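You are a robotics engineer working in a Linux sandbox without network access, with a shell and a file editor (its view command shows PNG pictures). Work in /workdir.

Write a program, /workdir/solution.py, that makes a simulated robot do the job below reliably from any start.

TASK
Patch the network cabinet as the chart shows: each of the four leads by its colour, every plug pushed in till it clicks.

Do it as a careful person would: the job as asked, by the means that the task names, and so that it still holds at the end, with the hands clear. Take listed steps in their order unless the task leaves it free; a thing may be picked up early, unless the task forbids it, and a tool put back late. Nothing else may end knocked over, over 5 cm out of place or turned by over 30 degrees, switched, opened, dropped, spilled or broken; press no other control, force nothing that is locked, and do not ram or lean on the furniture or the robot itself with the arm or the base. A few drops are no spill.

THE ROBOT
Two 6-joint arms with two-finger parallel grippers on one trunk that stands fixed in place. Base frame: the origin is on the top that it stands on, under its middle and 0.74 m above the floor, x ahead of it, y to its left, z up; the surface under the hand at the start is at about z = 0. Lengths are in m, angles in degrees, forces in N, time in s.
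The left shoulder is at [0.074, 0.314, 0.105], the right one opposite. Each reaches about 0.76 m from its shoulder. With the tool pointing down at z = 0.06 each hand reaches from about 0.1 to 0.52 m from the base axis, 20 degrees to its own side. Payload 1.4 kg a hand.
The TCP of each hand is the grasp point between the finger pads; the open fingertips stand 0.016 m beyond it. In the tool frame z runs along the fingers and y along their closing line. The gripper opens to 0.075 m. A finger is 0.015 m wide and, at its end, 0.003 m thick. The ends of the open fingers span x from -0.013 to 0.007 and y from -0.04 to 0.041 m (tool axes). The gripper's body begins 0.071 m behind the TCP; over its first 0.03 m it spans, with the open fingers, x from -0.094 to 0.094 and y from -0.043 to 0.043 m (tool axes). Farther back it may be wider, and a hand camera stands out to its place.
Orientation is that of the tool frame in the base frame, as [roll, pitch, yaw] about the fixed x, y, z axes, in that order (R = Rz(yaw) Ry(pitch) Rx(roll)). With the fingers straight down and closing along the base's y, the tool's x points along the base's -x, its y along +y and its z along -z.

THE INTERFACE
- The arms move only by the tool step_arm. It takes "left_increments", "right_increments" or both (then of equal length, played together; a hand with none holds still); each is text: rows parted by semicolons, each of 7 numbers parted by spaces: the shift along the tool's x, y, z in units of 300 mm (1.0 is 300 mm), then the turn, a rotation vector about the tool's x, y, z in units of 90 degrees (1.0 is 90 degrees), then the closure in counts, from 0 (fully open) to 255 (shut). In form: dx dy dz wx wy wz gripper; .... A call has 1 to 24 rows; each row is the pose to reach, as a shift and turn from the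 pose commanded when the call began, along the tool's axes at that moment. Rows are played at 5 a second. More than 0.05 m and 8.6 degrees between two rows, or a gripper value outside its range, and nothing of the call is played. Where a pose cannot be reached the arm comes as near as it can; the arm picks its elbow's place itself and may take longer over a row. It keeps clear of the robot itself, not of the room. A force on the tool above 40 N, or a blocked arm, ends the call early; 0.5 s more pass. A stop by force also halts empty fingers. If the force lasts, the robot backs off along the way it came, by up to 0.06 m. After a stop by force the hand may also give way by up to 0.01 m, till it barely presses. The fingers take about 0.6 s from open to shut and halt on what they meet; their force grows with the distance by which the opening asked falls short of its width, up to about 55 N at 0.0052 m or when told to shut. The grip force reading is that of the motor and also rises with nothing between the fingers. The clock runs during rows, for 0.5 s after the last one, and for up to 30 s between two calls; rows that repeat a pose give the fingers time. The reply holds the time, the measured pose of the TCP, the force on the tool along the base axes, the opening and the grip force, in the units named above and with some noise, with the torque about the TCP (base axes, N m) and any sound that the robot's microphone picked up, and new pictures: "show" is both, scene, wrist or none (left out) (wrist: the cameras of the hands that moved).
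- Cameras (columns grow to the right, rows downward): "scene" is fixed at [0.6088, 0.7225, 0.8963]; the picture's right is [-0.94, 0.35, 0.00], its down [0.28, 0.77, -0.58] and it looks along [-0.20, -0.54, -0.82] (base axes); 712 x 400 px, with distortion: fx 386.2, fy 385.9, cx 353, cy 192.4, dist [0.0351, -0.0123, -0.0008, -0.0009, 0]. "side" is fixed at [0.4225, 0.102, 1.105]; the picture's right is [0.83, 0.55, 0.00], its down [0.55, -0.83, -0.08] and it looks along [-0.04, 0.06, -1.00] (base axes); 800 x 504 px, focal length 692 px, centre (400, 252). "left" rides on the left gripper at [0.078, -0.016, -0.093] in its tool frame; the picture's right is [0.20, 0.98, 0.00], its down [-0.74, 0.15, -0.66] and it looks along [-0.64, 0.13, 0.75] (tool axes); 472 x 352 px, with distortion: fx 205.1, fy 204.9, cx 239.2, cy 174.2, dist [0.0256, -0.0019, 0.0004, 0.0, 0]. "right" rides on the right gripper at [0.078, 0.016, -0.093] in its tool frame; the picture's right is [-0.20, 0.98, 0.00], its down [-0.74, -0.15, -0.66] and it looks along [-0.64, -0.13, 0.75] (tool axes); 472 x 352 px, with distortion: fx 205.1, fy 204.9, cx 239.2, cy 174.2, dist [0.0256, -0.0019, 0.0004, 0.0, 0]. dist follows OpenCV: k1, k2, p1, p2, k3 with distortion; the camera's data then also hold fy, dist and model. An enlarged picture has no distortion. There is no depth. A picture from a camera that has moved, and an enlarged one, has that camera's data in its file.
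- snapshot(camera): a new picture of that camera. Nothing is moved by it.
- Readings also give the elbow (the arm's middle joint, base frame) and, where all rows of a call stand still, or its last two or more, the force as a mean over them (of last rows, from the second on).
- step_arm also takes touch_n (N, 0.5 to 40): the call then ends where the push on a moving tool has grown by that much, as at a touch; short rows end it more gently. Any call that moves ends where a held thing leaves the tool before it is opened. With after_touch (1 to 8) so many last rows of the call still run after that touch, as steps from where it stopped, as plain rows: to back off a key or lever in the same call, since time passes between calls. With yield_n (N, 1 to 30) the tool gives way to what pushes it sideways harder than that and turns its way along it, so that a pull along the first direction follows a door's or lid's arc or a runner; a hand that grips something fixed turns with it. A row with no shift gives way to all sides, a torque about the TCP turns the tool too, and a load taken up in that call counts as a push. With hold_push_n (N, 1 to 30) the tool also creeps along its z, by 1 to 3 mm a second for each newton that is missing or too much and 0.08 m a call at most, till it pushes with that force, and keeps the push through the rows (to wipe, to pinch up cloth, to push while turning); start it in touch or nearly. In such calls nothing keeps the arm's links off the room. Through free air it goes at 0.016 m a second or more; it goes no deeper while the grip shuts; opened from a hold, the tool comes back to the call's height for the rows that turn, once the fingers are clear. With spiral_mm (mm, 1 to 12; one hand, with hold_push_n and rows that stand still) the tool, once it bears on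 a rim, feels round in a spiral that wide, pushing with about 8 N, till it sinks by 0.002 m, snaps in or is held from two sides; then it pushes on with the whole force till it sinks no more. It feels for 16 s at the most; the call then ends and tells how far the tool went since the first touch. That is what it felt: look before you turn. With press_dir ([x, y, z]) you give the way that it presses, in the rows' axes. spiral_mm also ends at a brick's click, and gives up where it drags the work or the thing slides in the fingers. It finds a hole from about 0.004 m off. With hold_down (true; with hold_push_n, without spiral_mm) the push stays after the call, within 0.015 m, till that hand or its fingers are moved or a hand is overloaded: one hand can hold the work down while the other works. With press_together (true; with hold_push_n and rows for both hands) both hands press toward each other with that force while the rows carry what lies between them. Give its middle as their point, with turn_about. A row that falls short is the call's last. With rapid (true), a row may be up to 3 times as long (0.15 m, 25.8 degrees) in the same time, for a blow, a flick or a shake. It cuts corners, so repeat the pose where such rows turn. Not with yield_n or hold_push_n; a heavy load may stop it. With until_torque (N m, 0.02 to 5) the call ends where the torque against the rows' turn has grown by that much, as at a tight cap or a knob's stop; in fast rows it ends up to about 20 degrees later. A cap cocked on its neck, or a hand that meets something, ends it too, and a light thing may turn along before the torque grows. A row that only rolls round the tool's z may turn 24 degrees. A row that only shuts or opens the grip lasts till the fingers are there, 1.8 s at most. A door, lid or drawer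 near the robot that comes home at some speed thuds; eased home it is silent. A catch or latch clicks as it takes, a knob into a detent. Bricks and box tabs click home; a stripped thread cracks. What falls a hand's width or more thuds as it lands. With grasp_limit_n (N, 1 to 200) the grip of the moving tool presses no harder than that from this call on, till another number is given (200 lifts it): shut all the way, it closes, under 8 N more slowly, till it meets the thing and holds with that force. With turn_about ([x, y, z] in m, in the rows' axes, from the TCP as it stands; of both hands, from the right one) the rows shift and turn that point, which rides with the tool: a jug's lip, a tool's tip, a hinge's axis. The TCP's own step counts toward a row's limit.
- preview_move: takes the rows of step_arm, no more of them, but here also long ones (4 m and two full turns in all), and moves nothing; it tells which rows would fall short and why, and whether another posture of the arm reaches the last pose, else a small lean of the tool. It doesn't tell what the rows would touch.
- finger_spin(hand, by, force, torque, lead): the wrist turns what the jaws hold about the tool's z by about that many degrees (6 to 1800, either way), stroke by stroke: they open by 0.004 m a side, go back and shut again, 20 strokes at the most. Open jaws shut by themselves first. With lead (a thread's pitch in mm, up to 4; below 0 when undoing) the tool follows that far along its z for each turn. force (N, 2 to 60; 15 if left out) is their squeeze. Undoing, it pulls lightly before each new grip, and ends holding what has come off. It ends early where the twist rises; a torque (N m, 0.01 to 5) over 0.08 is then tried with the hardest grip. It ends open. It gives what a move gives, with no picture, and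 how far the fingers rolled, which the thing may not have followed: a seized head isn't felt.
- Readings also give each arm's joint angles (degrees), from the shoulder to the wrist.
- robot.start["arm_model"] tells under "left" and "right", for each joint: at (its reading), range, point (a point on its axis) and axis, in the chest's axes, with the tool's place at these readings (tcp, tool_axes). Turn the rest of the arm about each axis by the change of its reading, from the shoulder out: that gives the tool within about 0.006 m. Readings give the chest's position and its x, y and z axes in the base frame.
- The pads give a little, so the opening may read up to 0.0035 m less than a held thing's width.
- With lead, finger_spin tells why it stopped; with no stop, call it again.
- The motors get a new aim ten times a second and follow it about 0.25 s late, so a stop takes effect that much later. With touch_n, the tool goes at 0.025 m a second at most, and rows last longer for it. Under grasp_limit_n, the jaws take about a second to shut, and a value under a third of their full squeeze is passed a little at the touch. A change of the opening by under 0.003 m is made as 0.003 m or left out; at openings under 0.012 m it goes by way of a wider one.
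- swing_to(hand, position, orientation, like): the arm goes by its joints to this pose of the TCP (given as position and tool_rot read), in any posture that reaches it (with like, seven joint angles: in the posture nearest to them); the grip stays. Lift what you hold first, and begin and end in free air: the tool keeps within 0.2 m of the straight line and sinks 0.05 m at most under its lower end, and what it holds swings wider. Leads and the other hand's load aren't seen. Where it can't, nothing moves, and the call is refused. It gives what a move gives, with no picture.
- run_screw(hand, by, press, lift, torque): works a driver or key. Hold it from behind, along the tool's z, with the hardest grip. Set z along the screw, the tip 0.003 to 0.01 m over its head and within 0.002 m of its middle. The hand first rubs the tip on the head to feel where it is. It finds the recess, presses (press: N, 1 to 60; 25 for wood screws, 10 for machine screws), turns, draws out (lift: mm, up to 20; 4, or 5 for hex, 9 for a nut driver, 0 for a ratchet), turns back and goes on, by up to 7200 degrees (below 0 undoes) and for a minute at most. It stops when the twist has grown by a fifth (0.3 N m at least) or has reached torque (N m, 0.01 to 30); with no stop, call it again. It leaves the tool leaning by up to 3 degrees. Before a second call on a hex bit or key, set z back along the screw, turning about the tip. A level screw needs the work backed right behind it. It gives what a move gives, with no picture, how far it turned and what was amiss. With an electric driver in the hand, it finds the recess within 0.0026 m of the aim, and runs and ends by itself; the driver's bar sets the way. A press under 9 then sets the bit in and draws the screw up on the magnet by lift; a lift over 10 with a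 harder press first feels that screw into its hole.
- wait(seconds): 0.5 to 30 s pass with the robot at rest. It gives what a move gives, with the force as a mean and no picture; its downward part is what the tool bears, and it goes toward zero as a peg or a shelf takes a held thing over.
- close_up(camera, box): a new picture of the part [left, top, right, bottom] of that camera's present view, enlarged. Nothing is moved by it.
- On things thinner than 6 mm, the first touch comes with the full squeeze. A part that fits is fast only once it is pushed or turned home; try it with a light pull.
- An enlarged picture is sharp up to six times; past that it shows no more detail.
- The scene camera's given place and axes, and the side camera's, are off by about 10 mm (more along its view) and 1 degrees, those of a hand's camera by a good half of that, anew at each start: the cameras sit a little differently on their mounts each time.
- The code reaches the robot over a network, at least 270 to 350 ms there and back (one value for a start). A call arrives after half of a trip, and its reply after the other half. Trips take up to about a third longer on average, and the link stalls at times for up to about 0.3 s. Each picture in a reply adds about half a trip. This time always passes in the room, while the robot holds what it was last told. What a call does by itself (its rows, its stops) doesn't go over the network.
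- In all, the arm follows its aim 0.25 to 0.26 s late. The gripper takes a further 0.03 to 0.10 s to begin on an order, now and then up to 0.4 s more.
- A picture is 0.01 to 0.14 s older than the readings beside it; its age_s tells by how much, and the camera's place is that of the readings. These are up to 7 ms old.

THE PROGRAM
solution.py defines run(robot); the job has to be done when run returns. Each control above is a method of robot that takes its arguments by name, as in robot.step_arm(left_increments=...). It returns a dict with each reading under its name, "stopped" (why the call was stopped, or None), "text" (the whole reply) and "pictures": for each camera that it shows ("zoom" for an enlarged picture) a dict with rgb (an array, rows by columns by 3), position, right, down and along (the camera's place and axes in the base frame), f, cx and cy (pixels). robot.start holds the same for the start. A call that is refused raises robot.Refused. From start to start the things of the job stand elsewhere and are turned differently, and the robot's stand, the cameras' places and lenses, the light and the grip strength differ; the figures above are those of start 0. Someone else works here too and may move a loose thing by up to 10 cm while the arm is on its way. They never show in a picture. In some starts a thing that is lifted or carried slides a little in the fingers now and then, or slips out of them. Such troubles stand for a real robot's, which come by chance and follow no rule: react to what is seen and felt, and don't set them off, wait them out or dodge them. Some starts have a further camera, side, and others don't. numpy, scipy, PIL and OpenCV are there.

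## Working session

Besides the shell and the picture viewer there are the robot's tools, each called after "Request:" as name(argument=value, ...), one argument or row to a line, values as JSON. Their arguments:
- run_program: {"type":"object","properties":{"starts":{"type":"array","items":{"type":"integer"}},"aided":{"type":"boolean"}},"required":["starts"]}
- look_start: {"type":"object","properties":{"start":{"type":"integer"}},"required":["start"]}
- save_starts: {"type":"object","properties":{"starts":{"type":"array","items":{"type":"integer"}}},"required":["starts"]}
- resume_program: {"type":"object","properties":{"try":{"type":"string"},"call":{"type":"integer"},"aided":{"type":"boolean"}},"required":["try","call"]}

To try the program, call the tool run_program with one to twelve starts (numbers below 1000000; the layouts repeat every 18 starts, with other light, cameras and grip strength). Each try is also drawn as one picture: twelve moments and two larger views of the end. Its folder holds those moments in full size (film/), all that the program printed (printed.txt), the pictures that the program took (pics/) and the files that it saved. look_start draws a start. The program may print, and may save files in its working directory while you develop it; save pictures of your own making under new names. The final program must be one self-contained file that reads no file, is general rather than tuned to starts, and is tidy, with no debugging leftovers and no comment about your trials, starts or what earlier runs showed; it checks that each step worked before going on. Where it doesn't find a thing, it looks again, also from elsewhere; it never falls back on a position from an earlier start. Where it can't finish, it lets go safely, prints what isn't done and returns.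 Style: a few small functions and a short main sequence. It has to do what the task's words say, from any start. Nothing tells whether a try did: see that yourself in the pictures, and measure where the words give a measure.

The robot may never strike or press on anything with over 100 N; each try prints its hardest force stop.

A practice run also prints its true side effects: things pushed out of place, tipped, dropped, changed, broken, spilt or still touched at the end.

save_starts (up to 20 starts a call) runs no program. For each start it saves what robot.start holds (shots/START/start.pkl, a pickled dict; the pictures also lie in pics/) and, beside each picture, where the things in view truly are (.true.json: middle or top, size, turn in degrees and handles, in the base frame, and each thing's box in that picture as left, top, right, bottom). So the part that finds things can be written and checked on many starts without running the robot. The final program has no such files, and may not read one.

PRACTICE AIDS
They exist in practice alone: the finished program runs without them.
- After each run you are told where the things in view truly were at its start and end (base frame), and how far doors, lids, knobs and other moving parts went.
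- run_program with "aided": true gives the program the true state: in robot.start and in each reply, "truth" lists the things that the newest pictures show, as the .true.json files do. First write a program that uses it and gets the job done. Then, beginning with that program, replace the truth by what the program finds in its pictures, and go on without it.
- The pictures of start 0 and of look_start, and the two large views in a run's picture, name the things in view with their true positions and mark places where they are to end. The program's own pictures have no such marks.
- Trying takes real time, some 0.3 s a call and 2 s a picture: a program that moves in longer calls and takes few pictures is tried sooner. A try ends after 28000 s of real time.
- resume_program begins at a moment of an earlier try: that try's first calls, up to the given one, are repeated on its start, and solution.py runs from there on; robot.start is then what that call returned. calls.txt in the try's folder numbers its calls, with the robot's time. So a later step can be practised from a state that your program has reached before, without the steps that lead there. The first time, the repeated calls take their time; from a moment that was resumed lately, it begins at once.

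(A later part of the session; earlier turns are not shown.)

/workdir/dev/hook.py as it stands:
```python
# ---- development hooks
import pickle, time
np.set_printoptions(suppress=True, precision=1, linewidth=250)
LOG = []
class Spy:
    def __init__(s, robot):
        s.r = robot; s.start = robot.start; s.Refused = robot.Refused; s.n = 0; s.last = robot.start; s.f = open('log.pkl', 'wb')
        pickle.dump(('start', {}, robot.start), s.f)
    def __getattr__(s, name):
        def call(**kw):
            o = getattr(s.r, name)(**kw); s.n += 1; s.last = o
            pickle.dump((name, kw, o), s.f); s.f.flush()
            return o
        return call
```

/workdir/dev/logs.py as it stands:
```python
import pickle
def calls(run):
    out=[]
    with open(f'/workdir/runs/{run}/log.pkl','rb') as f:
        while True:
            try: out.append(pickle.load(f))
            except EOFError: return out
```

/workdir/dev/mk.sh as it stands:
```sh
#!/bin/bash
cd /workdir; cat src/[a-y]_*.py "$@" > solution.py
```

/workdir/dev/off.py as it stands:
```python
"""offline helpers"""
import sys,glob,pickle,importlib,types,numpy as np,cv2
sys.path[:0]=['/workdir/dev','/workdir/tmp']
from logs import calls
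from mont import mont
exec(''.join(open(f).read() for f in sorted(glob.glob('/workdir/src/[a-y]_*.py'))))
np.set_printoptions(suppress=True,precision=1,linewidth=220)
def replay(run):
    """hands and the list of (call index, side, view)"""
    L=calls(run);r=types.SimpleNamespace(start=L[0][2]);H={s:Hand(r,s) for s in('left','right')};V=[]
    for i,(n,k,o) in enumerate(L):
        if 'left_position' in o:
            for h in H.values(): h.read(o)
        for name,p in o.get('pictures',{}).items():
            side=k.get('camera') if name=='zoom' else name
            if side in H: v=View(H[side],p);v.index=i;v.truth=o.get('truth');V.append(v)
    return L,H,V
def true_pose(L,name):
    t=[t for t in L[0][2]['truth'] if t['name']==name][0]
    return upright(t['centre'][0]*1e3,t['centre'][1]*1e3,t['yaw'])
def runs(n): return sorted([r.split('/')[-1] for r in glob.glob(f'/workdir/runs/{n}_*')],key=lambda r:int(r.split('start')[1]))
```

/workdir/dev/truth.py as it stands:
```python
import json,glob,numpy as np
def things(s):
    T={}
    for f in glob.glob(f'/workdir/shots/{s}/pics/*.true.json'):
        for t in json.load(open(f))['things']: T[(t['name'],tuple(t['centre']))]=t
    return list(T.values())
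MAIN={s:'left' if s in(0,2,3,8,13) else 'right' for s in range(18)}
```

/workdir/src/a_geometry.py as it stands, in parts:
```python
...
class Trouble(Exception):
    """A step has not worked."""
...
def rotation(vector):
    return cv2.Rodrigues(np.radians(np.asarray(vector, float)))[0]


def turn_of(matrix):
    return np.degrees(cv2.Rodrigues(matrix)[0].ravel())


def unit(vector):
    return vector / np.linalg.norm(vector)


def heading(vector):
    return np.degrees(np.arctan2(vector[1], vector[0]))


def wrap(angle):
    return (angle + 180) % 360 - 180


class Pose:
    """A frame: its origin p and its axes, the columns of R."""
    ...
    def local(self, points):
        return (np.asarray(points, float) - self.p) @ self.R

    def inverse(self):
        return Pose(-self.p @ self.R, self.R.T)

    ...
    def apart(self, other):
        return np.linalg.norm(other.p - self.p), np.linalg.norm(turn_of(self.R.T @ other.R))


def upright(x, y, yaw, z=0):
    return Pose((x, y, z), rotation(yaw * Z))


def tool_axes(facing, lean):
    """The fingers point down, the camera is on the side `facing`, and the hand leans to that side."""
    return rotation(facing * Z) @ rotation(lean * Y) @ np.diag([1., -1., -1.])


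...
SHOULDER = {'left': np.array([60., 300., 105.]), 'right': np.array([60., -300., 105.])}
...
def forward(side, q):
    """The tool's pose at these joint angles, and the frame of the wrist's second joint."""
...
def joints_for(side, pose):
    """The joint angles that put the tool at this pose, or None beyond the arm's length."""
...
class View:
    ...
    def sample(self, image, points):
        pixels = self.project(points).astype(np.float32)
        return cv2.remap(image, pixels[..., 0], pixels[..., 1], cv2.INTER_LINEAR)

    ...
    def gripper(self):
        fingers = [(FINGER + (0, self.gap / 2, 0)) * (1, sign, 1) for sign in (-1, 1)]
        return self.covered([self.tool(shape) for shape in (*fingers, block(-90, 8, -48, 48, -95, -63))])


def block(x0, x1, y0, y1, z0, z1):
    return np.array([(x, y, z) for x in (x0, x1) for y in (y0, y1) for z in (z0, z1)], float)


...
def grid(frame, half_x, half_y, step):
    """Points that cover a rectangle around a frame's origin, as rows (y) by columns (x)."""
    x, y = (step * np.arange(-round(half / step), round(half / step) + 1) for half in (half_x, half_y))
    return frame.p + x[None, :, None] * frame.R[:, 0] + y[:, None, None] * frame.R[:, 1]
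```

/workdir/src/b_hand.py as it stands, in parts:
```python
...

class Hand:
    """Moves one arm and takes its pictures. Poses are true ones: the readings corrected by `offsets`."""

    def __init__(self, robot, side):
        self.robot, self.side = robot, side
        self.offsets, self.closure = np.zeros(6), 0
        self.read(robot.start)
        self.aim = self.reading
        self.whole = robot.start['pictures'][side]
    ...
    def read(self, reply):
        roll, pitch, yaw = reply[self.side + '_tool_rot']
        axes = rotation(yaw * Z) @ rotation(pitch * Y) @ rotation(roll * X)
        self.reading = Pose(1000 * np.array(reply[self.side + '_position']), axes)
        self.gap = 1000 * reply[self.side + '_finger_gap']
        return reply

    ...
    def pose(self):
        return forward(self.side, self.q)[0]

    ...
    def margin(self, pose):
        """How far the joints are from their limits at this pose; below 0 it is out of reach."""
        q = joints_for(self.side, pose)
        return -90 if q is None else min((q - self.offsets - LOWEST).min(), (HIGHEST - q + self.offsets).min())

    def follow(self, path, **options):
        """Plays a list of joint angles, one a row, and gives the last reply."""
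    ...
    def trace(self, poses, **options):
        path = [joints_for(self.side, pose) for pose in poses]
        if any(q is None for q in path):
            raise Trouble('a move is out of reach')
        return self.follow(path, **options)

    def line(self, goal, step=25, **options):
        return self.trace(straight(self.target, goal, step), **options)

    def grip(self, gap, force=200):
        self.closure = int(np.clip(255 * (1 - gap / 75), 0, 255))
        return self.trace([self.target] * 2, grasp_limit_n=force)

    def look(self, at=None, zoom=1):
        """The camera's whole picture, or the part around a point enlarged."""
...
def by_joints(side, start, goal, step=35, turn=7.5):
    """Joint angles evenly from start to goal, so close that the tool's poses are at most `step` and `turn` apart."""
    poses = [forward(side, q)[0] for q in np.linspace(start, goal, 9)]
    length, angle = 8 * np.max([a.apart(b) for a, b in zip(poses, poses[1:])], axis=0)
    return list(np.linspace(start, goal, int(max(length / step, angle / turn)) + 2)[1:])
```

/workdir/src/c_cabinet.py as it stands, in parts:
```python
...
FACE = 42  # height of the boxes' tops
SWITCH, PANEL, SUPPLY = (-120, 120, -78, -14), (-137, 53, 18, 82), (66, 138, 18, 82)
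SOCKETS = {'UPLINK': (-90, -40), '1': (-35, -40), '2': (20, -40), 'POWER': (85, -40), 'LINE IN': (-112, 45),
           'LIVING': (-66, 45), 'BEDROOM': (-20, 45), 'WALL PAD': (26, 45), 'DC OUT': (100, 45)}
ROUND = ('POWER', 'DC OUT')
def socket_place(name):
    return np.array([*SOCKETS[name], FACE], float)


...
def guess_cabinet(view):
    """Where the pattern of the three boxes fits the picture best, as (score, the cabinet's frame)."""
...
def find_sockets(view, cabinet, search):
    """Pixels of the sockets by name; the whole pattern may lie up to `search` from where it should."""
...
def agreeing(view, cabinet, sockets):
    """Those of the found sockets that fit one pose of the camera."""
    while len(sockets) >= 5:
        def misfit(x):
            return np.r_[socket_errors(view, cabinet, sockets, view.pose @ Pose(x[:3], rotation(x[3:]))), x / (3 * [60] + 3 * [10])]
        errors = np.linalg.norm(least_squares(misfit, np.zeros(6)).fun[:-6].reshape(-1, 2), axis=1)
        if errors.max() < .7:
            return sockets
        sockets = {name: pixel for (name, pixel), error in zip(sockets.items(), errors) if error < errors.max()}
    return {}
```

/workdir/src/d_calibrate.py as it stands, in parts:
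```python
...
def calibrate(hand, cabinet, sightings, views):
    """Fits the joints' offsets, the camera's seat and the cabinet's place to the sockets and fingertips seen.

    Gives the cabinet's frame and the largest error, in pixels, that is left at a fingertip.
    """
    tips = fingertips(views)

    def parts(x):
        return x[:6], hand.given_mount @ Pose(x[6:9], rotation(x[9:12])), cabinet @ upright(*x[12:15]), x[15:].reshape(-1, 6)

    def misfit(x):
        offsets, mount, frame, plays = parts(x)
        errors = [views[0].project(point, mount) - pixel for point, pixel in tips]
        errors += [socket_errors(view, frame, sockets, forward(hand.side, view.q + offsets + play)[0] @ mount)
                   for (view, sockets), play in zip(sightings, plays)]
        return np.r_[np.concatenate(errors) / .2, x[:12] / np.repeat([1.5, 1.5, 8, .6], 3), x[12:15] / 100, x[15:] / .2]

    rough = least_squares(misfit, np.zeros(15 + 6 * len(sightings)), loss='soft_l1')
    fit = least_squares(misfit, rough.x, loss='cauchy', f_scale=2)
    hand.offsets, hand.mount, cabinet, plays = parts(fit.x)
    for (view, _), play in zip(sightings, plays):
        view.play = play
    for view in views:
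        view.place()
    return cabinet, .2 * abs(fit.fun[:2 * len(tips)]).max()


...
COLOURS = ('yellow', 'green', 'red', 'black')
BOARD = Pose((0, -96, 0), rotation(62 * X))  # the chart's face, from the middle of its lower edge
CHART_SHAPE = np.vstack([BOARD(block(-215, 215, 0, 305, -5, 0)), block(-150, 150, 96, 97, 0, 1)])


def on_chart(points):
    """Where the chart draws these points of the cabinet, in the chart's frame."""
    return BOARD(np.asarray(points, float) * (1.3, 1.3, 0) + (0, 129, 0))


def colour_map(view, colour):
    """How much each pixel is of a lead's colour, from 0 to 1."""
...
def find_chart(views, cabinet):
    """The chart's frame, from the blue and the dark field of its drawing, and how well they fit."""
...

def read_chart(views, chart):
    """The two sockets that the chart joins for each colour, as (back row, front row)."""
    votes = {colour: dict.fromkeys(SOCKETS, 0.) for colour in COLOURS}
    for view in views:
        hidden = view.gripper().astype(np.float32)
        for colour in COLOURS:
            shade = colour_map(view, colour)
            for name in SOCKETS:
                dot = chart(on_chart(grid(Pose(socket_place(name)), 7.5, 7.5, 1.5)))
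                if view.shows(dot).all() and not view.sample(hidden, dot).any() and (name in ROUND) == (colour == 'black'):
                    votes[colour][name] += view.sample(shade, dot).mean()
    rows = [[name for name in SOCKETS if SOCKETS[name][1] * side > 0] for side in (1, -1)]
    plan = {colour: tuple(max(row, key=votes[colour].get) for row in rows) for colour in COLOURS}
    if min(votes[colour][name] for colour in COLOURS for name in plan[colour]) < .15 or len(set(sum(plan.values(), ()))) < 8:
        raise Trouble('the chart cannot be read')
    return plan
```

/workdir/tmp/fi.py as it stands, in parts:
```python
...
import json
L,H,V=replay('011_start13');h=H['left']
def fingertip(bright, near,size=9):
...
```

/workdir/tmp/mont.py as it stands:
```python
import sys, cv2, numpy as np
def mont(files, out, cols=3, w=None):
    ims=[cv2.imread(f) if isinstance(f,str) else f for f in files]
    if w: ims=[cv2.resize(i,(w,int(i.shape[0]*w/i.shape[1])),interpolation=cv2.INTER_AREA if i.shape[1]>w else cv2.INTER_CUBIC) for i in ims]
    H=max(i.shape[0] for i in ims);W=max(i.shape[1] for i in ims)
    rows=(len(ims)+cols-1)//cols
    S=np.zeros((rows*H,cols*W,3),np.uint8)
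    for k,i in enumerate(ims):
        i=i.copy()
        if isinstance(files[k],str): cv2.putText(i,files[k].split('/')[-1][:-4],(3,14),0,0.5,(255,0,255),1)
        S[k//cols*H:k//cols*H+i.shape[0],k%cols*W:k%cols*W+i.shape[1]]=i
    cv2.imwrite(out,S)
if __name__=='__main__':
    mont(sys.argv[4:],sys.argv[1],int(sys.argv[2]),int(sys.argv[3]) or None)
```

```bash
cd /workdir && cat > tmp/t4.py <<'EOF'
exec(open('/workdir/dev/off.py').read())
np.set_printoptions(precision=2)
D=[0, .2, .4, .6, .8, 1, 1.5, 2, 2.2, 2, 1.8, 1.6, 1.4, 1.2, 1, .8, .6, .4, .2, 0, -.2, -.4, -.5, -.6, -.7]
q0=joints_for('left',Pose((330, 330, 120), tool_axes(185, 18)))
rows=[]
for run in runs('012'):
    L=calls(run);h=Hand(types.SimpleNamespace(start=L[0][2]),'left');r=[]
    for n,k,o in L[2:27]:
        h.read(o);r.append(h.q-q0)
    rows.append(np.array(r))
print(q0)
for i,d in enumerate(D): print('%5.1f'%d,*[r[i]-d for r in rows])
print(L[5][2]['text'])
EOF
python3 tmp/t4.py
```

```text
[  6.39  -7.17 112.02  57.15  90.43   1.32]
  0.0 [ 0.1   0.05  0.07  0.08 -0.26 -0.47] [-0.29  0.22 -0.23  0.51 -0.23 -0.37] [ 0.07  0.49  0.07 -0.16 -0.22 -0.03]
  0.2 [ 0.13 -0.08 -0.04 -0.08 -0.06 -0.36] [-0.24 -0.48  0.47 -0.19 -0.35 -0.33] [ 0.12  0.1   0.28 -0.38 -0.21 -0.18]
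  0.4 [ 0.03 -0.13 -0.09 -0.08 -0.18 -0.27] [-0.16 -0.34  0.3  -0.26 -0.18 -0.26] [-0.12 -0.11  0.23 -0.51 -0.21 -0.03]
  0.6 [-0.12 -0.28  0.16 -0.28 -0.42 -0.22] [-0.04 -0.18  0.18 -0.28 -0.1  -0.15] [ 0.1  -0.1   0.23 -0.52 -0.19 -0.11]
  0.8 [ 0.19 -0.12  0.02 -0.27 -0.    0.07] [ 0.18 -0.26  0.21 -0.32 -0.06 -0.13] [ 0.09 -0.11  0.42 -0.68 -0.2   0.07]
  1.0 [-0.12 -0.19  0.05 -0.43 -0.22 -0.13] [-0.04 -0.33  0.32 -0.35 -0.06 -0.25] [-0.17 -0.32  0.27 -0.63 -0.43 -0.19]
  1.5 [ 0.06 -0.15 -0.05 -0.14 -0.17 -0.15] [-0.05 -0.35  0.11 -0.21 -0.27 -0.16] [-0.05 -0.24  0.14 -0.14 -0.18 -0.16]
  2.0 [ 0.02 -0.23  0.04 -0.21 -0.22 -0.09] [-0.08 -0.39  0.01 -0.31 -0.1  -0.1 ] [-0.15 -0.29  0.14 -0.37 -0.55 -0.26]
  2.2 [-0.2  -0.36  0.26 -0.4  -0.45 -0.3 ] [ 0.03 -0.23  0.09 -0.26 -0.25 -0.27] [ 0.01 -0.14  0.03 -0.19 -0.38 -0.39]
  2.0 [ 0.07  0.08  0.09 -0.06 -0.25 -0.13] [-0.   -0.12  0.2  -0.07 -0.12 -0.01] [ 0.12  0.03  0.04  0.04 -0.14 -0.08]
  1.8 [ 0.26  0.1  -0.04  0.14 -0.01  0.15] [ 0.21  0.16 -0.2   0.05  0.11  0.19] [ 0.1  -0.09  0.24  0.14 -0.05 -0.  ]
  1.6 [-0.01 -0.01  0.22  0.28 -0.03  0.18] [ 0.25  0.23 -0.14  0.11  0.22  0.33] [ 0.15 -0.13  0.21  0.11  0.08  0.14]
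  1.4 [ 0.3  -0.02  0.32  0.08  0.29  0.29] [-0.09  0.17 -0.16  0.26  0.13  0.  ] [0.22 0.17 0.08 0.24 0.31 0.4 ]
  1.2 [0.15 0.15 0.08 0.25 0.38 0.33] [-0.11  0.31 -0.3   0.45  0.04  0.17] [-0.15  0.22  0.15  0.19 -0.02 -0.06]
  1.0 [0.19 0.11 0.05 0.31 0.54 0.27] [-0.01  0.19 -0.02  0.28  0.12  0.17] [-0.09  0.28  0.02  0.35  0.17 -0.  ]
  0.8 [0.06 0.06 0.16 0.23 0.29 0.15] [-0.01 -0.07  0.16  0.06  0.16  0.37] [0.18 0.18 0.11 0.16 0.44 0.36]
  0.6 [ 0.17  0.27 -0.11  0.38  0.38  0.26] [ 0.14  0.19 -0.09  0.24  0.38  0.23] [-0.17 -0.04  0.08  0.28  0.08  0.21]
  0.4 [ 0.02  0.18 -0.02  0.46  0.07  0.01] [ 0.29  0.28 -0.18  0.33  0.39  0.37] [-0.09  0.15 -0.02  0.29  0.21  0.11]
  0.2 [0.16 0.05 0.17 0.4  0.3  0.25] [0.09 0.02 0.03 0.16 0.29 0.47] [0.25 0.12 0.02 0.18 0.54 0.33]
  0.0 [-0.15 -0.14  0.23  0.11  0.1   0.34] [ 0.11  0.1  -0.26  0.26  0.16  0.2 ] [-0.02  0.12  0.04  0.15  0.24  0.46]
 -0.2 [-0.01  0.1   0.09  0.31  0.23  0.29] [ 0.35  0.35 -0.34  0.39  0.41  0.53] [ 0.31  0.19 -0.06  0.28  0.46  0.68]
 -0.4 [ 0.04  0.02 -0.04  0.22  0.41  0.06] [0.05 0.03 0.01 0.06 0.18 0.25] [0.27 0.17 0.09 0.34 0.54 0.46]
 -0.5 [0.18 0.07 0.02 0.31 0.52 0.19] [ 0.25 -0.1   0.14 -0.04  0.28  0.34] [-0.02  0.    0.17  0.12  0.02  0.19]
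 -0.6 [0.18 0.11 0.09 0.2  0.53 0.29] [0.36 0.11 0.05 0.13 0.39 0.45] [0.08 0.06 0.3  0.14 0.12 0.29]
 -0.7 [0.11 0.23 0.02 0.34 0.5  0.04] [ 0.31  0.09 -0.02  0.13  0.48  0.51] [0.13 0.07 0.22 0.11 0.22 0.34]
time: 6.0
left_position: [0.3259, 0.332, 0.1137]
left_tool_rot: [-179.7, 16.6, -174.8]
left_contact_force: [1.3, -0.5, 1.2]
left_ft_torque: [-0.03, 0.03, 0.03]
left_finger_gap: 0.075
left_grip_force: 0.0
left_joint angles: [-7.1, -6.7, 0.0, 112.9, 57.2, 89.1, -1.9]
left_elbow: [0.0489, 0.2991, 0.3671]
right_position: [0.3885, -0.2194, 0.1311]
right_tool_rot: [179.8, 0.2, -179.8]
right_contact_force: [-0.5, -0.2, 0.3]
right_ft_torque: [-0.05, 0.01, -0.03]
right_finger_gap: 0.075
right_grip_force: 0.1
right_joint angles: [12.1, 24.5, 0.0, 73.3, 82.0, 89.8, 11.9]
right_elbow: [0.1869, -0.2728, 0.345]
left joints allow a turn about the tool's z of: [120.0, -130.0]
chest position: [0.0001, -0.0001, 0.105]
chest axes: [[1.0, 0.0, 0.0], [0.0, 1.0, 0.0], [0.0, 0.0, 1.0]]
```

```bash
cd /workdir && cat >> dev/hook.py <<'EOF'
import traceback
def guarded(main):
    def run(robot):
        try: main(Spy(robot))
        except Exception: print(''.join(traceback.format_exc().splitlines(True)[-5:])[-500:])
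    return run
EOF
cat > dev/s2.py <<'EOF'
@guarded
def run(robot):
    h = Hand(robot, 'left')
    goal = Pose((330, 330, 120), tool_axes(185, 18))
    h.line(goal)
    def say(t): print(t, np.round(h.pose.p - goal.p, 1), np.round(turn_of(h.pose.R @ goal.R.T), 1))
    for k in range(4): h.read(robot.wait(seconds=.5)); say('wait')
    for k in range(5): h.trace([goal]); say('same')
    for k in range(4): h.trace([goal] * 4); say('same4')
    for k in range(6): h.trace([goal + (0, 0, -k - 1)]); say('down')
    for k in range(6): h.trace([goal + (0, 0, -k - 7)], touch_n=10); say('touch')
EOF
dev/mk.sh dev/hook.py dev/s2.py
```

```text
(no output)
```

Request:
run_program(
  starts=[13],
  aided=true,
)

```text
start 13: the program ran to its end; ended at 33 s after 26 calls; force stops 0; side effects: none; picture: runs/013_start13/film.png
truly, at the start (base frame, m): yellow lead middle [0.411, 0.289, 0.005]; yellow plug middle [0.32, 0.359, 0.006], turned -116.0 degrees; yellow plug middle [0.307, 0.312, 0.006], turned -121.0 degrees; green lead middle [0.404, 0.336, 0.003]; green plug middle [0.403, 0.444, 0.006], turned -164.0 degrees; green plug middle [0.36, 0.438, 0.006], turned -170.0 degrees; red lead middle [0.123, -0.012, 0.003]; red plug middle [0.085, 0.091, 0.006], turned -148.0 degrees; red plug middle [0.048, 0.068, 0.006], turned -148.0 degrees; black lead middle [0.194, -0.198, 0.003]; black plug middle [0.122, -0.117, 0.006], turned -127.0 degrees; black plug middle [0.096, -0.152, 0.006], turned -127.0 degrees; network cabinet middle [0.308, 0.108, 0.021], turned -135.0 degrees; patch chart middle [0.577, 0.011, 0.133], turned -136.0 degrees
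truly, at the end (base frame, m): yellow lead middle [0.411, 0.289, 0.005]; yellow plug middle [0.32, 0.359, 0.006], turned -116.0 degrees; yellow plug middle [0.307, 0.312, 0.006], turned -121.0 degrees; green lead middle [0.404, 0.336, 0.003]; green plug middle [0.403, 0.444, 0.006], turned -164.0 degrees; green plug middle [0.36, 0.438, 0.006], turned -170.0 degrees; red lead middle [0.123, -0.012, 0.003]; red plug middle [0.085, 0.091, 0.006], turned -148.0 degrees; red plug middle [0.048, 0.068, 0.006], turned -148.0 degrees; black lead middle [0.194, -0.198, 0.003]; black plug middle [0.122, -0.117, 0.006], turned -127.0 degrees; black plug middle [0.096, -0.152, 0.006], turned -127.0 degrees; network cabinet middle [0.308, 0.108, 0.021], turned -135.0 degrees; patch chart middle [0.577, 0.011, 0.133], turned -136.0 degrees
wait [ 0.4  1.  -2.4] [0.2 0.4 0.2]
wait [ 0.4  1.  -2.4] [0.2 0.4 0.2]
wait [ 0.4  1.  -2.4] [0.2 0.4 0.2]
wait [ 0.4  1.  -2.4] [0.2 0.4 0.2]
same [ 0.4  1.  -2.4] [0.2 0.4 0.2]
same [ 0.4  1.  -2.4] [0.2 0.4 0.2]
same [ 0.4  1.  -2.4] [0.2 0.4 0.2]
same [ 0.4  1.  -2.4] [0.2 0.4 0.2]
same [ 0.4  1.  -2.4] [0.2 0.4 0.2]
same4 [ 0.4  1.  -2.4] [0.2 0.4 0.2]
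same4 [ 0.4  1.  -2.4] [0.2 0.4 0.2]
same4 [ 0.4  1.  -2.4] [0.2 0.4 0.2]
same4 [ 0.4  1.  -2.4] [0.2 0.4 0.2]
down [ 0.4  1.  -2.4] [0.2 0.4 0.2]
down [-0.7  0.5 -2.6] [0.2 0.4 0.2]
down [-0.7  0.8 -3.7] [0.2 0.4 0.2]
down [-1.   0.6 -5. ] [0.2 0.4 0.2]
down [-1.  -0.3 -6.4] [0.2 0.4 0.1]
down [-0.9  0.  -6.9] [0.2 0.3 0.1]
touch [-0.7  0.6 -7.8] [0.2 0.2 0.2]
touch [-0.7  0.6 -7.8] [0.2 0.2 0.2]
touch [-0.2  0.4 -9.3] [0.2 0.1 0.2]
touch [-0.2  0.6 -9.7] [0.2 0.1 0.2]
touch [ -0.5   0.9 -10.2] [0.2 0.2 0.2]
touch [ -0.5   1.  -12. ] [0.2 0.2 0.2]
```

```bash
cd /workdir && cat > tmp/t5.py <<'EOF'
exec(open('/workdir/dev/off.py').read())
from truth import MAIN,things
L,H,V=replay('011_start13');h=H['left']
for q in ([0,-25,88,70,90,0],[0,-25,88,86,90,0],[0,-30,100,86,90,0],[0,-20,105,85,90,0],[0,-30,115,86,90,0],[0,-20,115,86,90,0],[0,-35,125,86,90,0],[0,-10,105,86,90,0],[0,0,95,86,90,0]):
    t=forward('left',np.array(q,float))[0];c=t@h.mount
    print(q,t.p-[60,300,0],c.p-[60,300,0],'lean',90-(sum(q[1:4])-90))
for s in range(18):
    T=things(s);cab=[t for t in T if t['name']=='network cabinet'][0];C=upright(cab['centre'][0]*1e3,cab['centre'][1]*1e3,cab['yaw'])
    ch=[t for t in T if t['name']=='patch chart'][0]
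    o=[]
    for col in 'green red yellow black'.split():
        P=[np.array(t['centre'])*1e3 for t in T if t['name']==col+' plug'];ya=[t['yaw'] for t in T if t['name']==col+' plug']
        p=C.local(np.mean(P,0));o.append('%s(%4d,%4d|%4d)'%(col[0],p[0],p[1],wrap(ya[0]-cab['yaw'])))
    print('%2d'%s,MAIN[s][0],'base',C.local(SHOULDER[MAIN[s]])[:2].astype(int),'pole',C.local([0,0,0])[:2].astype(int),'chart',C.local(np.array(ch['centre'])*1e3)[:2].astype(int),int(wrap(ch['yaw']-cab['yaw'])),*o)
EOF
python3 tmp/t5.py
```

```text
[0, -25, 88, 70, 90, 0] [245.2   0.  312.9] [123.5 -16.6 320. ] lean 47
[0, -25, 88, 86, 90, 0] [185.5   0.  280.3] [ 70.4 -16.6 320.7] lean 31
[0, -30, 100, 86, 90, 0] [155.2   0.  236.4] [ 45.9 -16.6 290.5] lean 24
[0, -20, 105, 85, 90, 0] [166.9   0.  189.9] [ 74.  -16.6 268.9] lean 10
[0, -30, 115, 86, 90, 0] [121.    0.  170.5] [ 29.4 -16.6 251.1] lean 9
[0, -20, 115, 86, 90, 0] [130.8   0.  152. ] [ 54.6 -16.6 247.2] lean -1
[0, -35, 125, 86, 90, 0] [ 86.4   0.  138.5] [  2.2 -16.6 226.7] lean 4
[0, -10, 105, 86, 90, 0] [175.3   0.  163.9] [ 99.1 -16.6 259.1] lean -1
[0, 0, 95, 86, 90, 0] [221.1   0.  167.9] [144.9 -16.6 263.2] lean -1
 0 l base [ 130 -338] pole [ 372 -151] chart [-16 300] 2 g(-370,-156|   2) r( 228,-139|   3) y(-262,-149| -14) b( 344,  57|  27)
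 1 r base [ -55 -192] pole [-342 -298] chart [-92 246] 1 g(-344,-169|  40) r( 242,  16|   8) y(-218,-104|  31) b( 238,-125|  16)
 2 l base [  40 -369] pole [ 331 -276] chart [ 41 303] -26 g(-298, -93| -11) r( 218,-116|   1) y(-226,  70| -10) b( 319,-159| -13)
 3 l base [ 163 -317] pole [ 417 -147] chart [-81 341] -6 g(-242, -26| -25) r( 278, -70|  13) y(-203,-124| -14) b( 356,  55| -19)
 4 r base [ 168 -186] pole [ -84 -358] chart [-150  254] 20 g(-337, -62|  -9) r( 276,  64|  20) y(-207,-138|  -3) b( 296, -54|  46)
 5 r base [ -61 -400] pole [-353 -307] chart [ -3 280] 15 g(-307,-163|  53) r( 227,  59|   7) y(-140,-236|  27) b( 244,-135|  16)
 6 r base [-137 -253] pole [-388  -79] chart [-48 282] -11 g(-327,  38|  11) r( 217, -29|  30) y(-207,  66|  26) b( 338,-120|   1)
 7 r base [ -78 -356] pole [-338 -195] chart [ -3 294] 10 g(-374, -67|  -3) r(  98,-169|  27) y(-214, -42|  12) b( 320,  59| -37)
 8 l base [ 125 -337] pole [ 396 -195] chart [-86 276] -12 g(-358,-117|  16) r( 221,-109|  -1) y(-232,  -3| -19) b( 281,-189| -14)
 9 r base [  64 -411] pole [-238 -365] chart [-110  243] 27 g(-261,-180|  17) r( 219,-159|  13) y( -60,-256|  16) b( 322, -46|  22)
10 r base [  33 -346] pole [-268 -300] chart [-80 300] 24 g(-263,-149|  30) r( 203, 140|  13) y(-115,-273|  39) b( 352,  38|  13)
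11 r base [ -68 -282] pole [-346 -155] chart [  4 327] 4 g(-226,-147|  44) r( 276, -11|  18) y(-262,  50|  -1) b( 350, -67|   4)
12 r base [-131 -319] pole [-395 -163] chart [-76 318] -10 g(-253, -85| -13) r( 229,  50|  39) y(-221,  77|  11) b( 291, -43|   3)
13 l base [  39 -311] pole [ 294 -141] chart [-121  258] -1 g(-287,-183| -29) r( 190,-150| -13) y(-164,-156|  19) b( 312,  30|   8)
14 r base [  83 -334] pole [-219 -293] chart [-51 327] 18 g(-346, -91|  33) r( 273,  56|  53) y(-202,-153|  10) b( 314,  -8|  34)
15 r base [ -50 -268] pole [-345 -348] chart [-73 266] 8 g(-297, -61| -23) r( 191,-220|  10) y(-187,-181|  25) b( 328,  27| -36)
16 r base [ -54 -400] pole [-336 -282] chart [-48 275] 14 g(-326, -44| -10) r( 280, -38|  28) y(-235,-190|  26) b( 229,-146|   5)
17 r base [  16 -196] pole [-285 -240] chart [-104  300] 1 g(-371, -89|  29) r( 232,-102| -18) y(-255, -88| -13) b( 311, -10|  23)
```

```bash
cd /workdir && cat > src/f_room.py <<'EOF'

# ------------------------------------------------------------------ moving about

BALLS = np.array([(-25, 0, -10, 10), (-55, 0, -30, 13), (-83, -30, -52, 15), (-83, 30, -52, 15), (-45, -25, -75, 25),
                  (-45, 25, -75, 25), (0, -25, -80, 20), (0, 25, -80, 20), (-35, 0, -120, 45), (50, 0, -100, 18),
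                  (88, -12, -100, 18), (88, 12, -100, 18), (-44, 0, -166, 42)], float)  # the hand: centre and radius
CRUISE = 140  # the height at which the hand travels


class Cell:
    """The working arm and what is known of the things around it."""

    def __init__(self, hand, cabinet):
        self.hand, self.cabinet, self.chart = hand, cabinet, None
        self.plugged = {}

    def boxes(self):
        """The things to keep clear of, each as a frame and the limits of a box in it."""
        boxes = [(Pose(), (-2e3, 2e3, -2e3, 2e3, -99, 0)), (Pose(), (-42, 42, -42, 42, 0, 60)), (Pose(), (-22, 22, -22, 22, 0, 900)),
                 (Pose(SHOULDER['left']), (-40, 40, -40, 40, -105, 30)), (Pose(SHOULDER['right']), (-40, 40, -40, 40, -105, 30))]
        walls = (-150, 150, -95, -92), (-150, 150, 92, 95), (-150, -147, -95, 95), (147, 150, -95, 95)
        boxes += [(self.cabinet, (*wall, 0, 25)) for wall in walls] + [(self.cabinet, (*box, 0, FACE)) for box in (SWITCH, PANEL, SUPPLY)]
        boxes += [(self.cabinet @ Pose(socket_place(name)), (-7, 7, -6, 6, 0, 50)) for name in self.plugged]
        return boxes + ([(self.chart @ BOARD, (-225, 225, 0, 315, -150, 8))] if self.chart else [])

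    def room(self, points):
        """How far these points are from the nearest thing."""
        gaps = []
        for frame, limits in self.boxes():
            local = frame.local(points)
            gaps.append(np.linalg.norm(np.maximum(np.maximum(limits[::2] - local, local - limits[1::2]), 0), axis=-1))
        return np.min(gaps, axis=0)

    def clearance(self, q):
        """The room around the hand, but for its fingertips, and the wrist at these joint angles."""
        tool, wrist = forward(self.hand.side, q)
        points = np.vstack([tool(BALLS[:, :3]), wrist((-74, 0, 0))])
        return (self.room(points) - np.r_[BALLS[:, 3], 40]).min()

    def allows(self, pose, room=2):
        return self.hand.margin(pose) > 1.5 and self.clearance(joints_for(self.hand.side, pose)) > room

    def raised(self, pose, height, inward=0):
        """The pose lifted to a height and drawn toward the shoulder, leaning outward as far as the arm needs."""
        out = unit((pose.p - SHOULDER[self.hand.side]) * (1, 1, 0))
        place = pose.p + max(height - pose.p[2], 0) * Z - inward * out
        for lean in (0, 5, -5, 10, -10, 15, 20, 25, 30, 40, 50):
            lifted = Pose(place, rotation(lean * np.cross(out, Z)) @ pose.R)
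            if self.hand.margin(lifted) > 1:
                return lifted
        return None

    def travel(self, goal, height=CRUISE):
        """Goes up, across and down to the goal, drawing the arm in where the chart is in the way."""
        side, start = self.hand.side, self.hand.target
        best = (-np.inf, None)
        for inward in ((0, 0), (0, 70), (70, 0), (70, 70), (70, 150), (150, 70), (150, 150), (230, 230)):
            stops = [start, self.raised(start, height), self.raised(start, height, inward[0]),
                     self.raised(goal, height, inward[1]), self.raised(goal, height), goal]
            stops = [joints_for(side, stop) for stop in stops if stop]
            legs = [by_joints(side, a, b) for a, b in zip(stops, stops[1:]) if abs(a - b).max() > .05]
            path = sum(legs, [])
            room = min(self.clearance(q) for q in [stops[-1], *path])
            best = max(best, (room, path), key=lambda each: each[0])
            if room > min(20, self.clearance(stops[0]) - 1, self.clearance(stops[-1]) - 1):
                break
        if best[0] < min(0, self.clearance(joints_for(side, start)) - 2):
            raise Trouble('the way is blocked')
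        if best[1] and self.hand.follow(best[1])['stopped']:
            raise Trouble('the arm was stopped on its way')
EOF
python3 - <<'EOF'
import re
s=open('/workdir/src/b_hand.py').read()
s=s.replace('''    def grip(self, gap, force=200):''','''    def settle(self, goal, within=.8, tries=4):
        """Makes up for the soft joints until the tool is at the goal."""
        for _ in range(tries):
            pose, target = self.pose, self.target
            if np.linalg.norm(goal(PINCH) - pose(PINCH)) < within and pose.apart(goal)[1] < 1.5:
                return
            self.line(Pose(target.p + goal.p - pose.p, goal.R @ pose.R.T @ target.R))

    def grip(self, gap, force=200):''')
s=s.replace('''class Hand:''','''PINCH = np.array([0, 0, 10.5])  # where the fingers hold a plug that they took from a surface


class Hand:''')
open('/workdir/src/b_hand.py','w').write(s)
EOF
cat > src/g_survey.py <<'EOF'


# ------------------------------------------------------------------ the first look

def lookout(hand, swivel, posture):
    """Joint angles for a look from above; the swivel counts toward the robot's middle."""
    return np.array([swivel * (-1 if hand.side == 'left' else 1), *posture, 90, 0.])


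HIGH, FAR, STEEP = (-25, 88, 86), (-25, 88, 70), (-20, 105, 85)


def go_by_joints(hand, q):
    if hand.follow(by_joints(hand.side, joints_for(hand.side, hand.target), q))['stopped']:
        raise Trouble('the arm was stopped on its way')


def draw_in(hand):
    """Shuts the fingers and lifts the hand from its start to near the shoulder."""
    hand.grip(0)
    swivel = hand.q[0] * (-1 if hand.side == 'left' else 1)
    go_by_joints(hand, lookout(hand, swivel - 6, STEEP))
    go_by_joints(hand, lookout(hand, swivel - 6, HIGH))


def sight_cabinet(hands):
    """Looks with either hand until a picture shows the cabinet's sockets; gives the cabinet's frame."""
    for swivel in (15, -15, 45, -45):
        sightings = []
        for hand in hands:
            go_by_joints(hand, lookout(hand, swivel, HIGH))
            view = hand.look()
            cabinet = guess_cabinet(view)[1]
            if cabinet:
                sightings.append((len(agreeing(view, cabinet, find_sockets(view, cabinet, 30))), cabinet))
        count, cabinet = max(sightings, key=lambda each: each[0], default=(0, None))
        if count >= 7:
            return cabinet
    raise Trouble('the cabinet is not to be seen')
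EOF
cat > tmp/t6.py <<'EOF'
exec(open('/workdir/dev/off.py').read())
from truth import MAIN
for run in runs('011'):
    L,H,V=replay(run);T=true_pose(L,'network cabinet');out=[]
    for side in H:
        for v in [v for v in V if v.hand is H[side]][3:]:
            sc,c=guess_cabinet(v)
            if c is None: out.append('-');continue
            n=len(agreeing(v,c,find_sockets(v,c,30)));d=T.inverse()@c
            out.append('%d/%.1f/%d'%(n,sc,np.linalg.norm(d.p)))
        out.append('|')
    print(run,MAIN[int(run.split('start')[1])],*out)
EOF
python3 tmp/t6.py
```

```text
011_start0 left 8/1.0/20 5/0.9/29 8/1.0/22 | 0/0.7/279 0/0.6/61 0/0.7/299 |
011_start1 right 0/0.3/875 0/0.3/618 0/0.3/394 | 9/0.9/14 0/0.4/159 0/0.4/258 |
011_start2 left 0/0.9/331 0/0.6/99 6/0.7/48 | 0/0.3/496 0/0.5/28 0/0.5/28 |
011_start4 right 0/0.3/874 0/0.6/110 0/0.6/95 | 8/1.1/4 8/1.1/3 5/0.5/13 |
011_start5 right 0/0.4/282 0/0.6/33 0/0.7/31 | 8/0.9/10 0/0.6/7 9/1.0/7 |
011_start6 right 0/0.3/363 0/0.4/218 0/0.7/279 | 8/1.0/21 8/1.1/12 8/0.9/21 |
011_start7 right 0/0.5/301 0/0.6/19 0/0.6/10 | 0/0.7/19 7/0.9/24 8/0.9/21 |
011_start9 right 0/0.3/700 0/0.7/1 0/0.7/12 | 5/0.6/7 0/0.6/119 8/1.0/6 |
011_start12 right 0/0.4/378 0/0.6/391 0/0.6/74 | 8/1.0/14 7/1.0/4 9/1.1/12 |
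011_start13 left 5/0.8/81 7/1.0/13 0/0.8/32 | 0/0.3/453 0/0.6/22 0/0.7/273 |
011_start15 right 0/0.3/908 0/0.3/564 0/0.3/547 | 8/1.0/7 5/0.8/54 0/0.4/42 |
011_start17 right 0/0.3/882 0/0.6/163 0/0.4/384 | 7/0.6/23 8/0.8/20 0/0.3/291 |
```

```bash
cd /workdir && cat > src/g_survey.py <<'EOF'


# ------------------------------------------------------------------ the first look

def go_by_joints(hand, q):
    if hand.follow(by_joints(hand.side, joints_for(hand.side, hand.target), np.asarray(q, float)))['stopped']:
        raise Trouble('the arm was stopped on its way')


def lookout(hand, point, lowest=0):
    """Joint angles, with the arm drawn in, at which the camera has a point in the free half of its picture."""
    def miss(q):
        tool = forward(hand.side, q)[0]
        local = (tool @ hand.mount).local(point)
        return abs(local[1] / local[2] + .36) + max(lowest - tool.p[2], 0)

    swivel = np.clip(heading(point - SHOULDER[hand.side]), -140, 140)
    return min((np.array([swivel, -25, elbow, 86, 90, 0]) for elbow in range(64, 116, 2)), key=miss)


def draw_in(hand):
    """Shuts the fingers and lifts the hand from its start to near the shoulder."""
    hand.grip(0)
    swivel = hand.q[0] + np.sign(SHOULDER[hand.side][1]) * 6
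    go_by_joints(hand, (swivel, -20, 105, 85, 90, 0))
    go_by_joints(hand, (swivel, -25, 88, 86, 90, 0))


def sight_cabinet(hand, point):
    """Looks toward a point and then at what seems to be the cabinet; gives its frame, the view and its sockets."""
    go_by_joints(hand, lookout(hand, point))
    score, cabinet = guess_cabinet(hand.look())
    if score > .5:
        go_by_joints(hand, lookout(hand, cabinet.p))
        view = hand.look(cabinet.p + FACE * Z, 1.5)
        cabinet = guess_cabinet(view)[1]
        sockets = agreeing(view, cabinet, find_sockets(view, cabinet, 30)) if cabinet else {}
        if len(sockets) >= 7:
            return cabinet, view, sockets
    return None


def choose_hand(hands):
    """The hand whose arm faces the cabinet, and its sighting of the cabinet. The other arm turns aside."""
    for inward in (15, -20, 45, 0):
        for hand in hands:
            sighting = sight_cabinet(hand, upright(*SHOULDER[hand.side][:2], -inward * np.sign(SHOULDER[hand.side][1]))(330 * X))
            if sighting:
                main, other = sorted(hands, key=lambda each: abs(sighting[0].local(SHOULDER[each.side])[0]))
                sighting = sighting if main is hand else sight_cabinet(main, sighting[0].p)
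            if sighting:
                go_by_joints(other, (60 * np.sign(SHOULDER[other.side][1]), -25, 88, 86, 90, 0))
                return main, sighting
    raise Trouble('the cabinet is not to be seen')


def study_chart(cell):
    """Finds the chart and reads it."""
    hand, views, middle = cell.hand, [], cell.cabinet((-50, 280, 110))
    for aside in (0, -90, 90):
        go_by_joints(hand, lookout(hand, middle + cell.cabinet.R @ (aside, 0, 30)))
        views.append(hand.look(middle, 1.4))
        cell.chart, score = find_chart(views, cell.cabinet)
        plan = score > .4 * len(views) and read_chart(views, cell.chart)
        if plan:
            return plan
    raise Trouble('the chart cannot be read')


def measure_arm(cell, sightings):
    """Looks at the sockets and the fingertips from many sides and calibrates the arm by them."""
    hand, views = cell.hand, []
    for gap, u, v, z, turn, lean in ((75, 0, -70, 150, 0, 10), (75, -110, -60, 130, -45, 15), (75, 110, -60, 130, 45, 15),
                                     (75, 0, -10, 130, 0, 35), (0, -70, 10, 110, 30, 5), (0, 70, 10, 110, -30, 5),
                                     (0, 0, -30, 120, 0, 20)):
        axes = tool_axes(heading(-cell.cabinet.R[:, 1]) + turn, lean)
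        pose = cell.raised(Pose(cell.cabinet((u, v, z)), axes), 0)
        if pose and cell.allows(pose, 15):
            hand.closure = 255 * (gap == 0)
            cell.travel(pose, z)
            views.append(hand.look())
            sockets = agreeing(views[-1], cell.cabinet, find_sockets(views[-1], cell.cabinet, 20))
            if sockets:
                sightings.append((views[-1], sockets))
    cell.cabinet, error = calibrate(hand, cell.cabinet, sightings, views)
    if len(sightings) < 4 or error > 2:
        raise Trouble('the arm could not be calibrated')


def survey(robot):
    """Gives the cell and the sockets for each lead."""
    hands = [Hand(robot, side) for side in SHOULDER]
    for hand in hands:
        draw_in(hand)
    hand, (cabinet, view, sockets) = choose_hand(hands)
    cell = Cell(hand, calibrate(hand, cabinet, [(view, sockets)], [])[0])
    plan = study_chart(cell)
    measure_arm(cell, [(view, sockets)])
    return cell, plan
EOF
python3 - <<'EOF'
s=open('/workdir/src/d_calibrate.py').read()
i=s.index('def read_chart')
s=s[:i]+'''def read_chart(views, chart):
    """The sockets that the chart joins for each colour, as (back row, front row), or None where it is not plain."""
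    dot = (np.linalg.norm(grid(Pose(), 6, 6, 1), axis=-1) <= 6).astype(np.float32)
    plan = {}
    for colour in COLOURS:
        shades = [(view, colour_map(view, colour) * ~view.gripper()) for view in views]
        for row in (1, -1):
            names = [name for name in SOCKETS if SOCKETS[name][1] * row > 0 and (name in ROUND) == (colour == 'black')]
            spots = {name: chart(on_chart(grid(Pose(socket_place(name)), 24, 28, 1))) for name in names}
            scores = sorted((max(cv2.filter2D(view.sample(shade, spots[name]), -1, dot / dot.sum())[6:-6, 6:-6].max()
                                 for view, shade in shades), name) for name in names)
            if len(names) > 1 and scores[-1][0] < max(.4, 1.25 * scores[-2][0]):
                return None
            plan[colour] = (*plan.get(colour, ()), scores[-1][1])
    return plan if len(set(sum(plan.values(), ()))) == 8 else None
'''
s=s.replace("BOARD = Pose((0, -96, 0), rotation(62 * X))  # the chart's face, from the middle of its lower edge\nCHART_SHAPE = np.vstack([BOARD(block(-215, 215, 0, 305, -5, 0)), block(-150, 150, 96, 97, 0, 1)])\n","BOARD = Pose((0, -103, 0), rotation(62 * X))  # the chart's face, from the middle of its lower edge\n")
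s=s.replace("    for view in views:\n        view.place()\n    return cabinet, .2 * abs(fit.fun[:2 * len(tips)]).max()","        view.place()\n    return cabinet, .2 * abs(fit.fun[:2 * len(tips)]).max(initial=0)")
open('/workdir/src/d_calibrate.py','w').write(s)
s=open('/workdir/src/c_cabinet.py').read()
s=s.replace("if errors.max() < .7:","if errors.max() < .5 + view.f / 1000:")
open('/workdir/src/c_cabinet.py','w').write(s)
EOF
cat > dev/s3.py <<'EOF'
def truth_pose(robot, name):
    t = [t for t in robot.start['truth'] if t['name'] == name][0]
    return upright(t['centre'][0] * 1e3, t['centre'][1] * 1e3, t['yaw'])
_cal = calibrate
def calibrate(hand, cabinet, sightings, views):
    r = _cal(hand, cabinet, sightings, views); print('cal', [len(s) for v, s in sightings], len(views), '%.1f' % r[1], hand.offsets, (hand.given_mount.inverse() @ hand.mount).p); return r
@guarded
def run(robot):
    cell, plan = survey(robot)
    T = truth_pose(robot, 'network cabinet'); d = T.inverse() @ cell.cabinet
    c = (T.inverse() @ truth_pose(robot, 'patch chart')).inverse() @ (cell.cabinet.inverse() @ cell.chart)
    print(cell.hand.side, d.p[:2], turn_of(d.R)[2:], c.p[:2], turn_of(c.R)[2:], ' '.join('/'.join(p) for p in plan.values()), robot.last.get('time'))
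EOF
dev/mk.sh dev/hook.py dev/s3.py; python3 -c "import solution"
```

```text
(no output)
```

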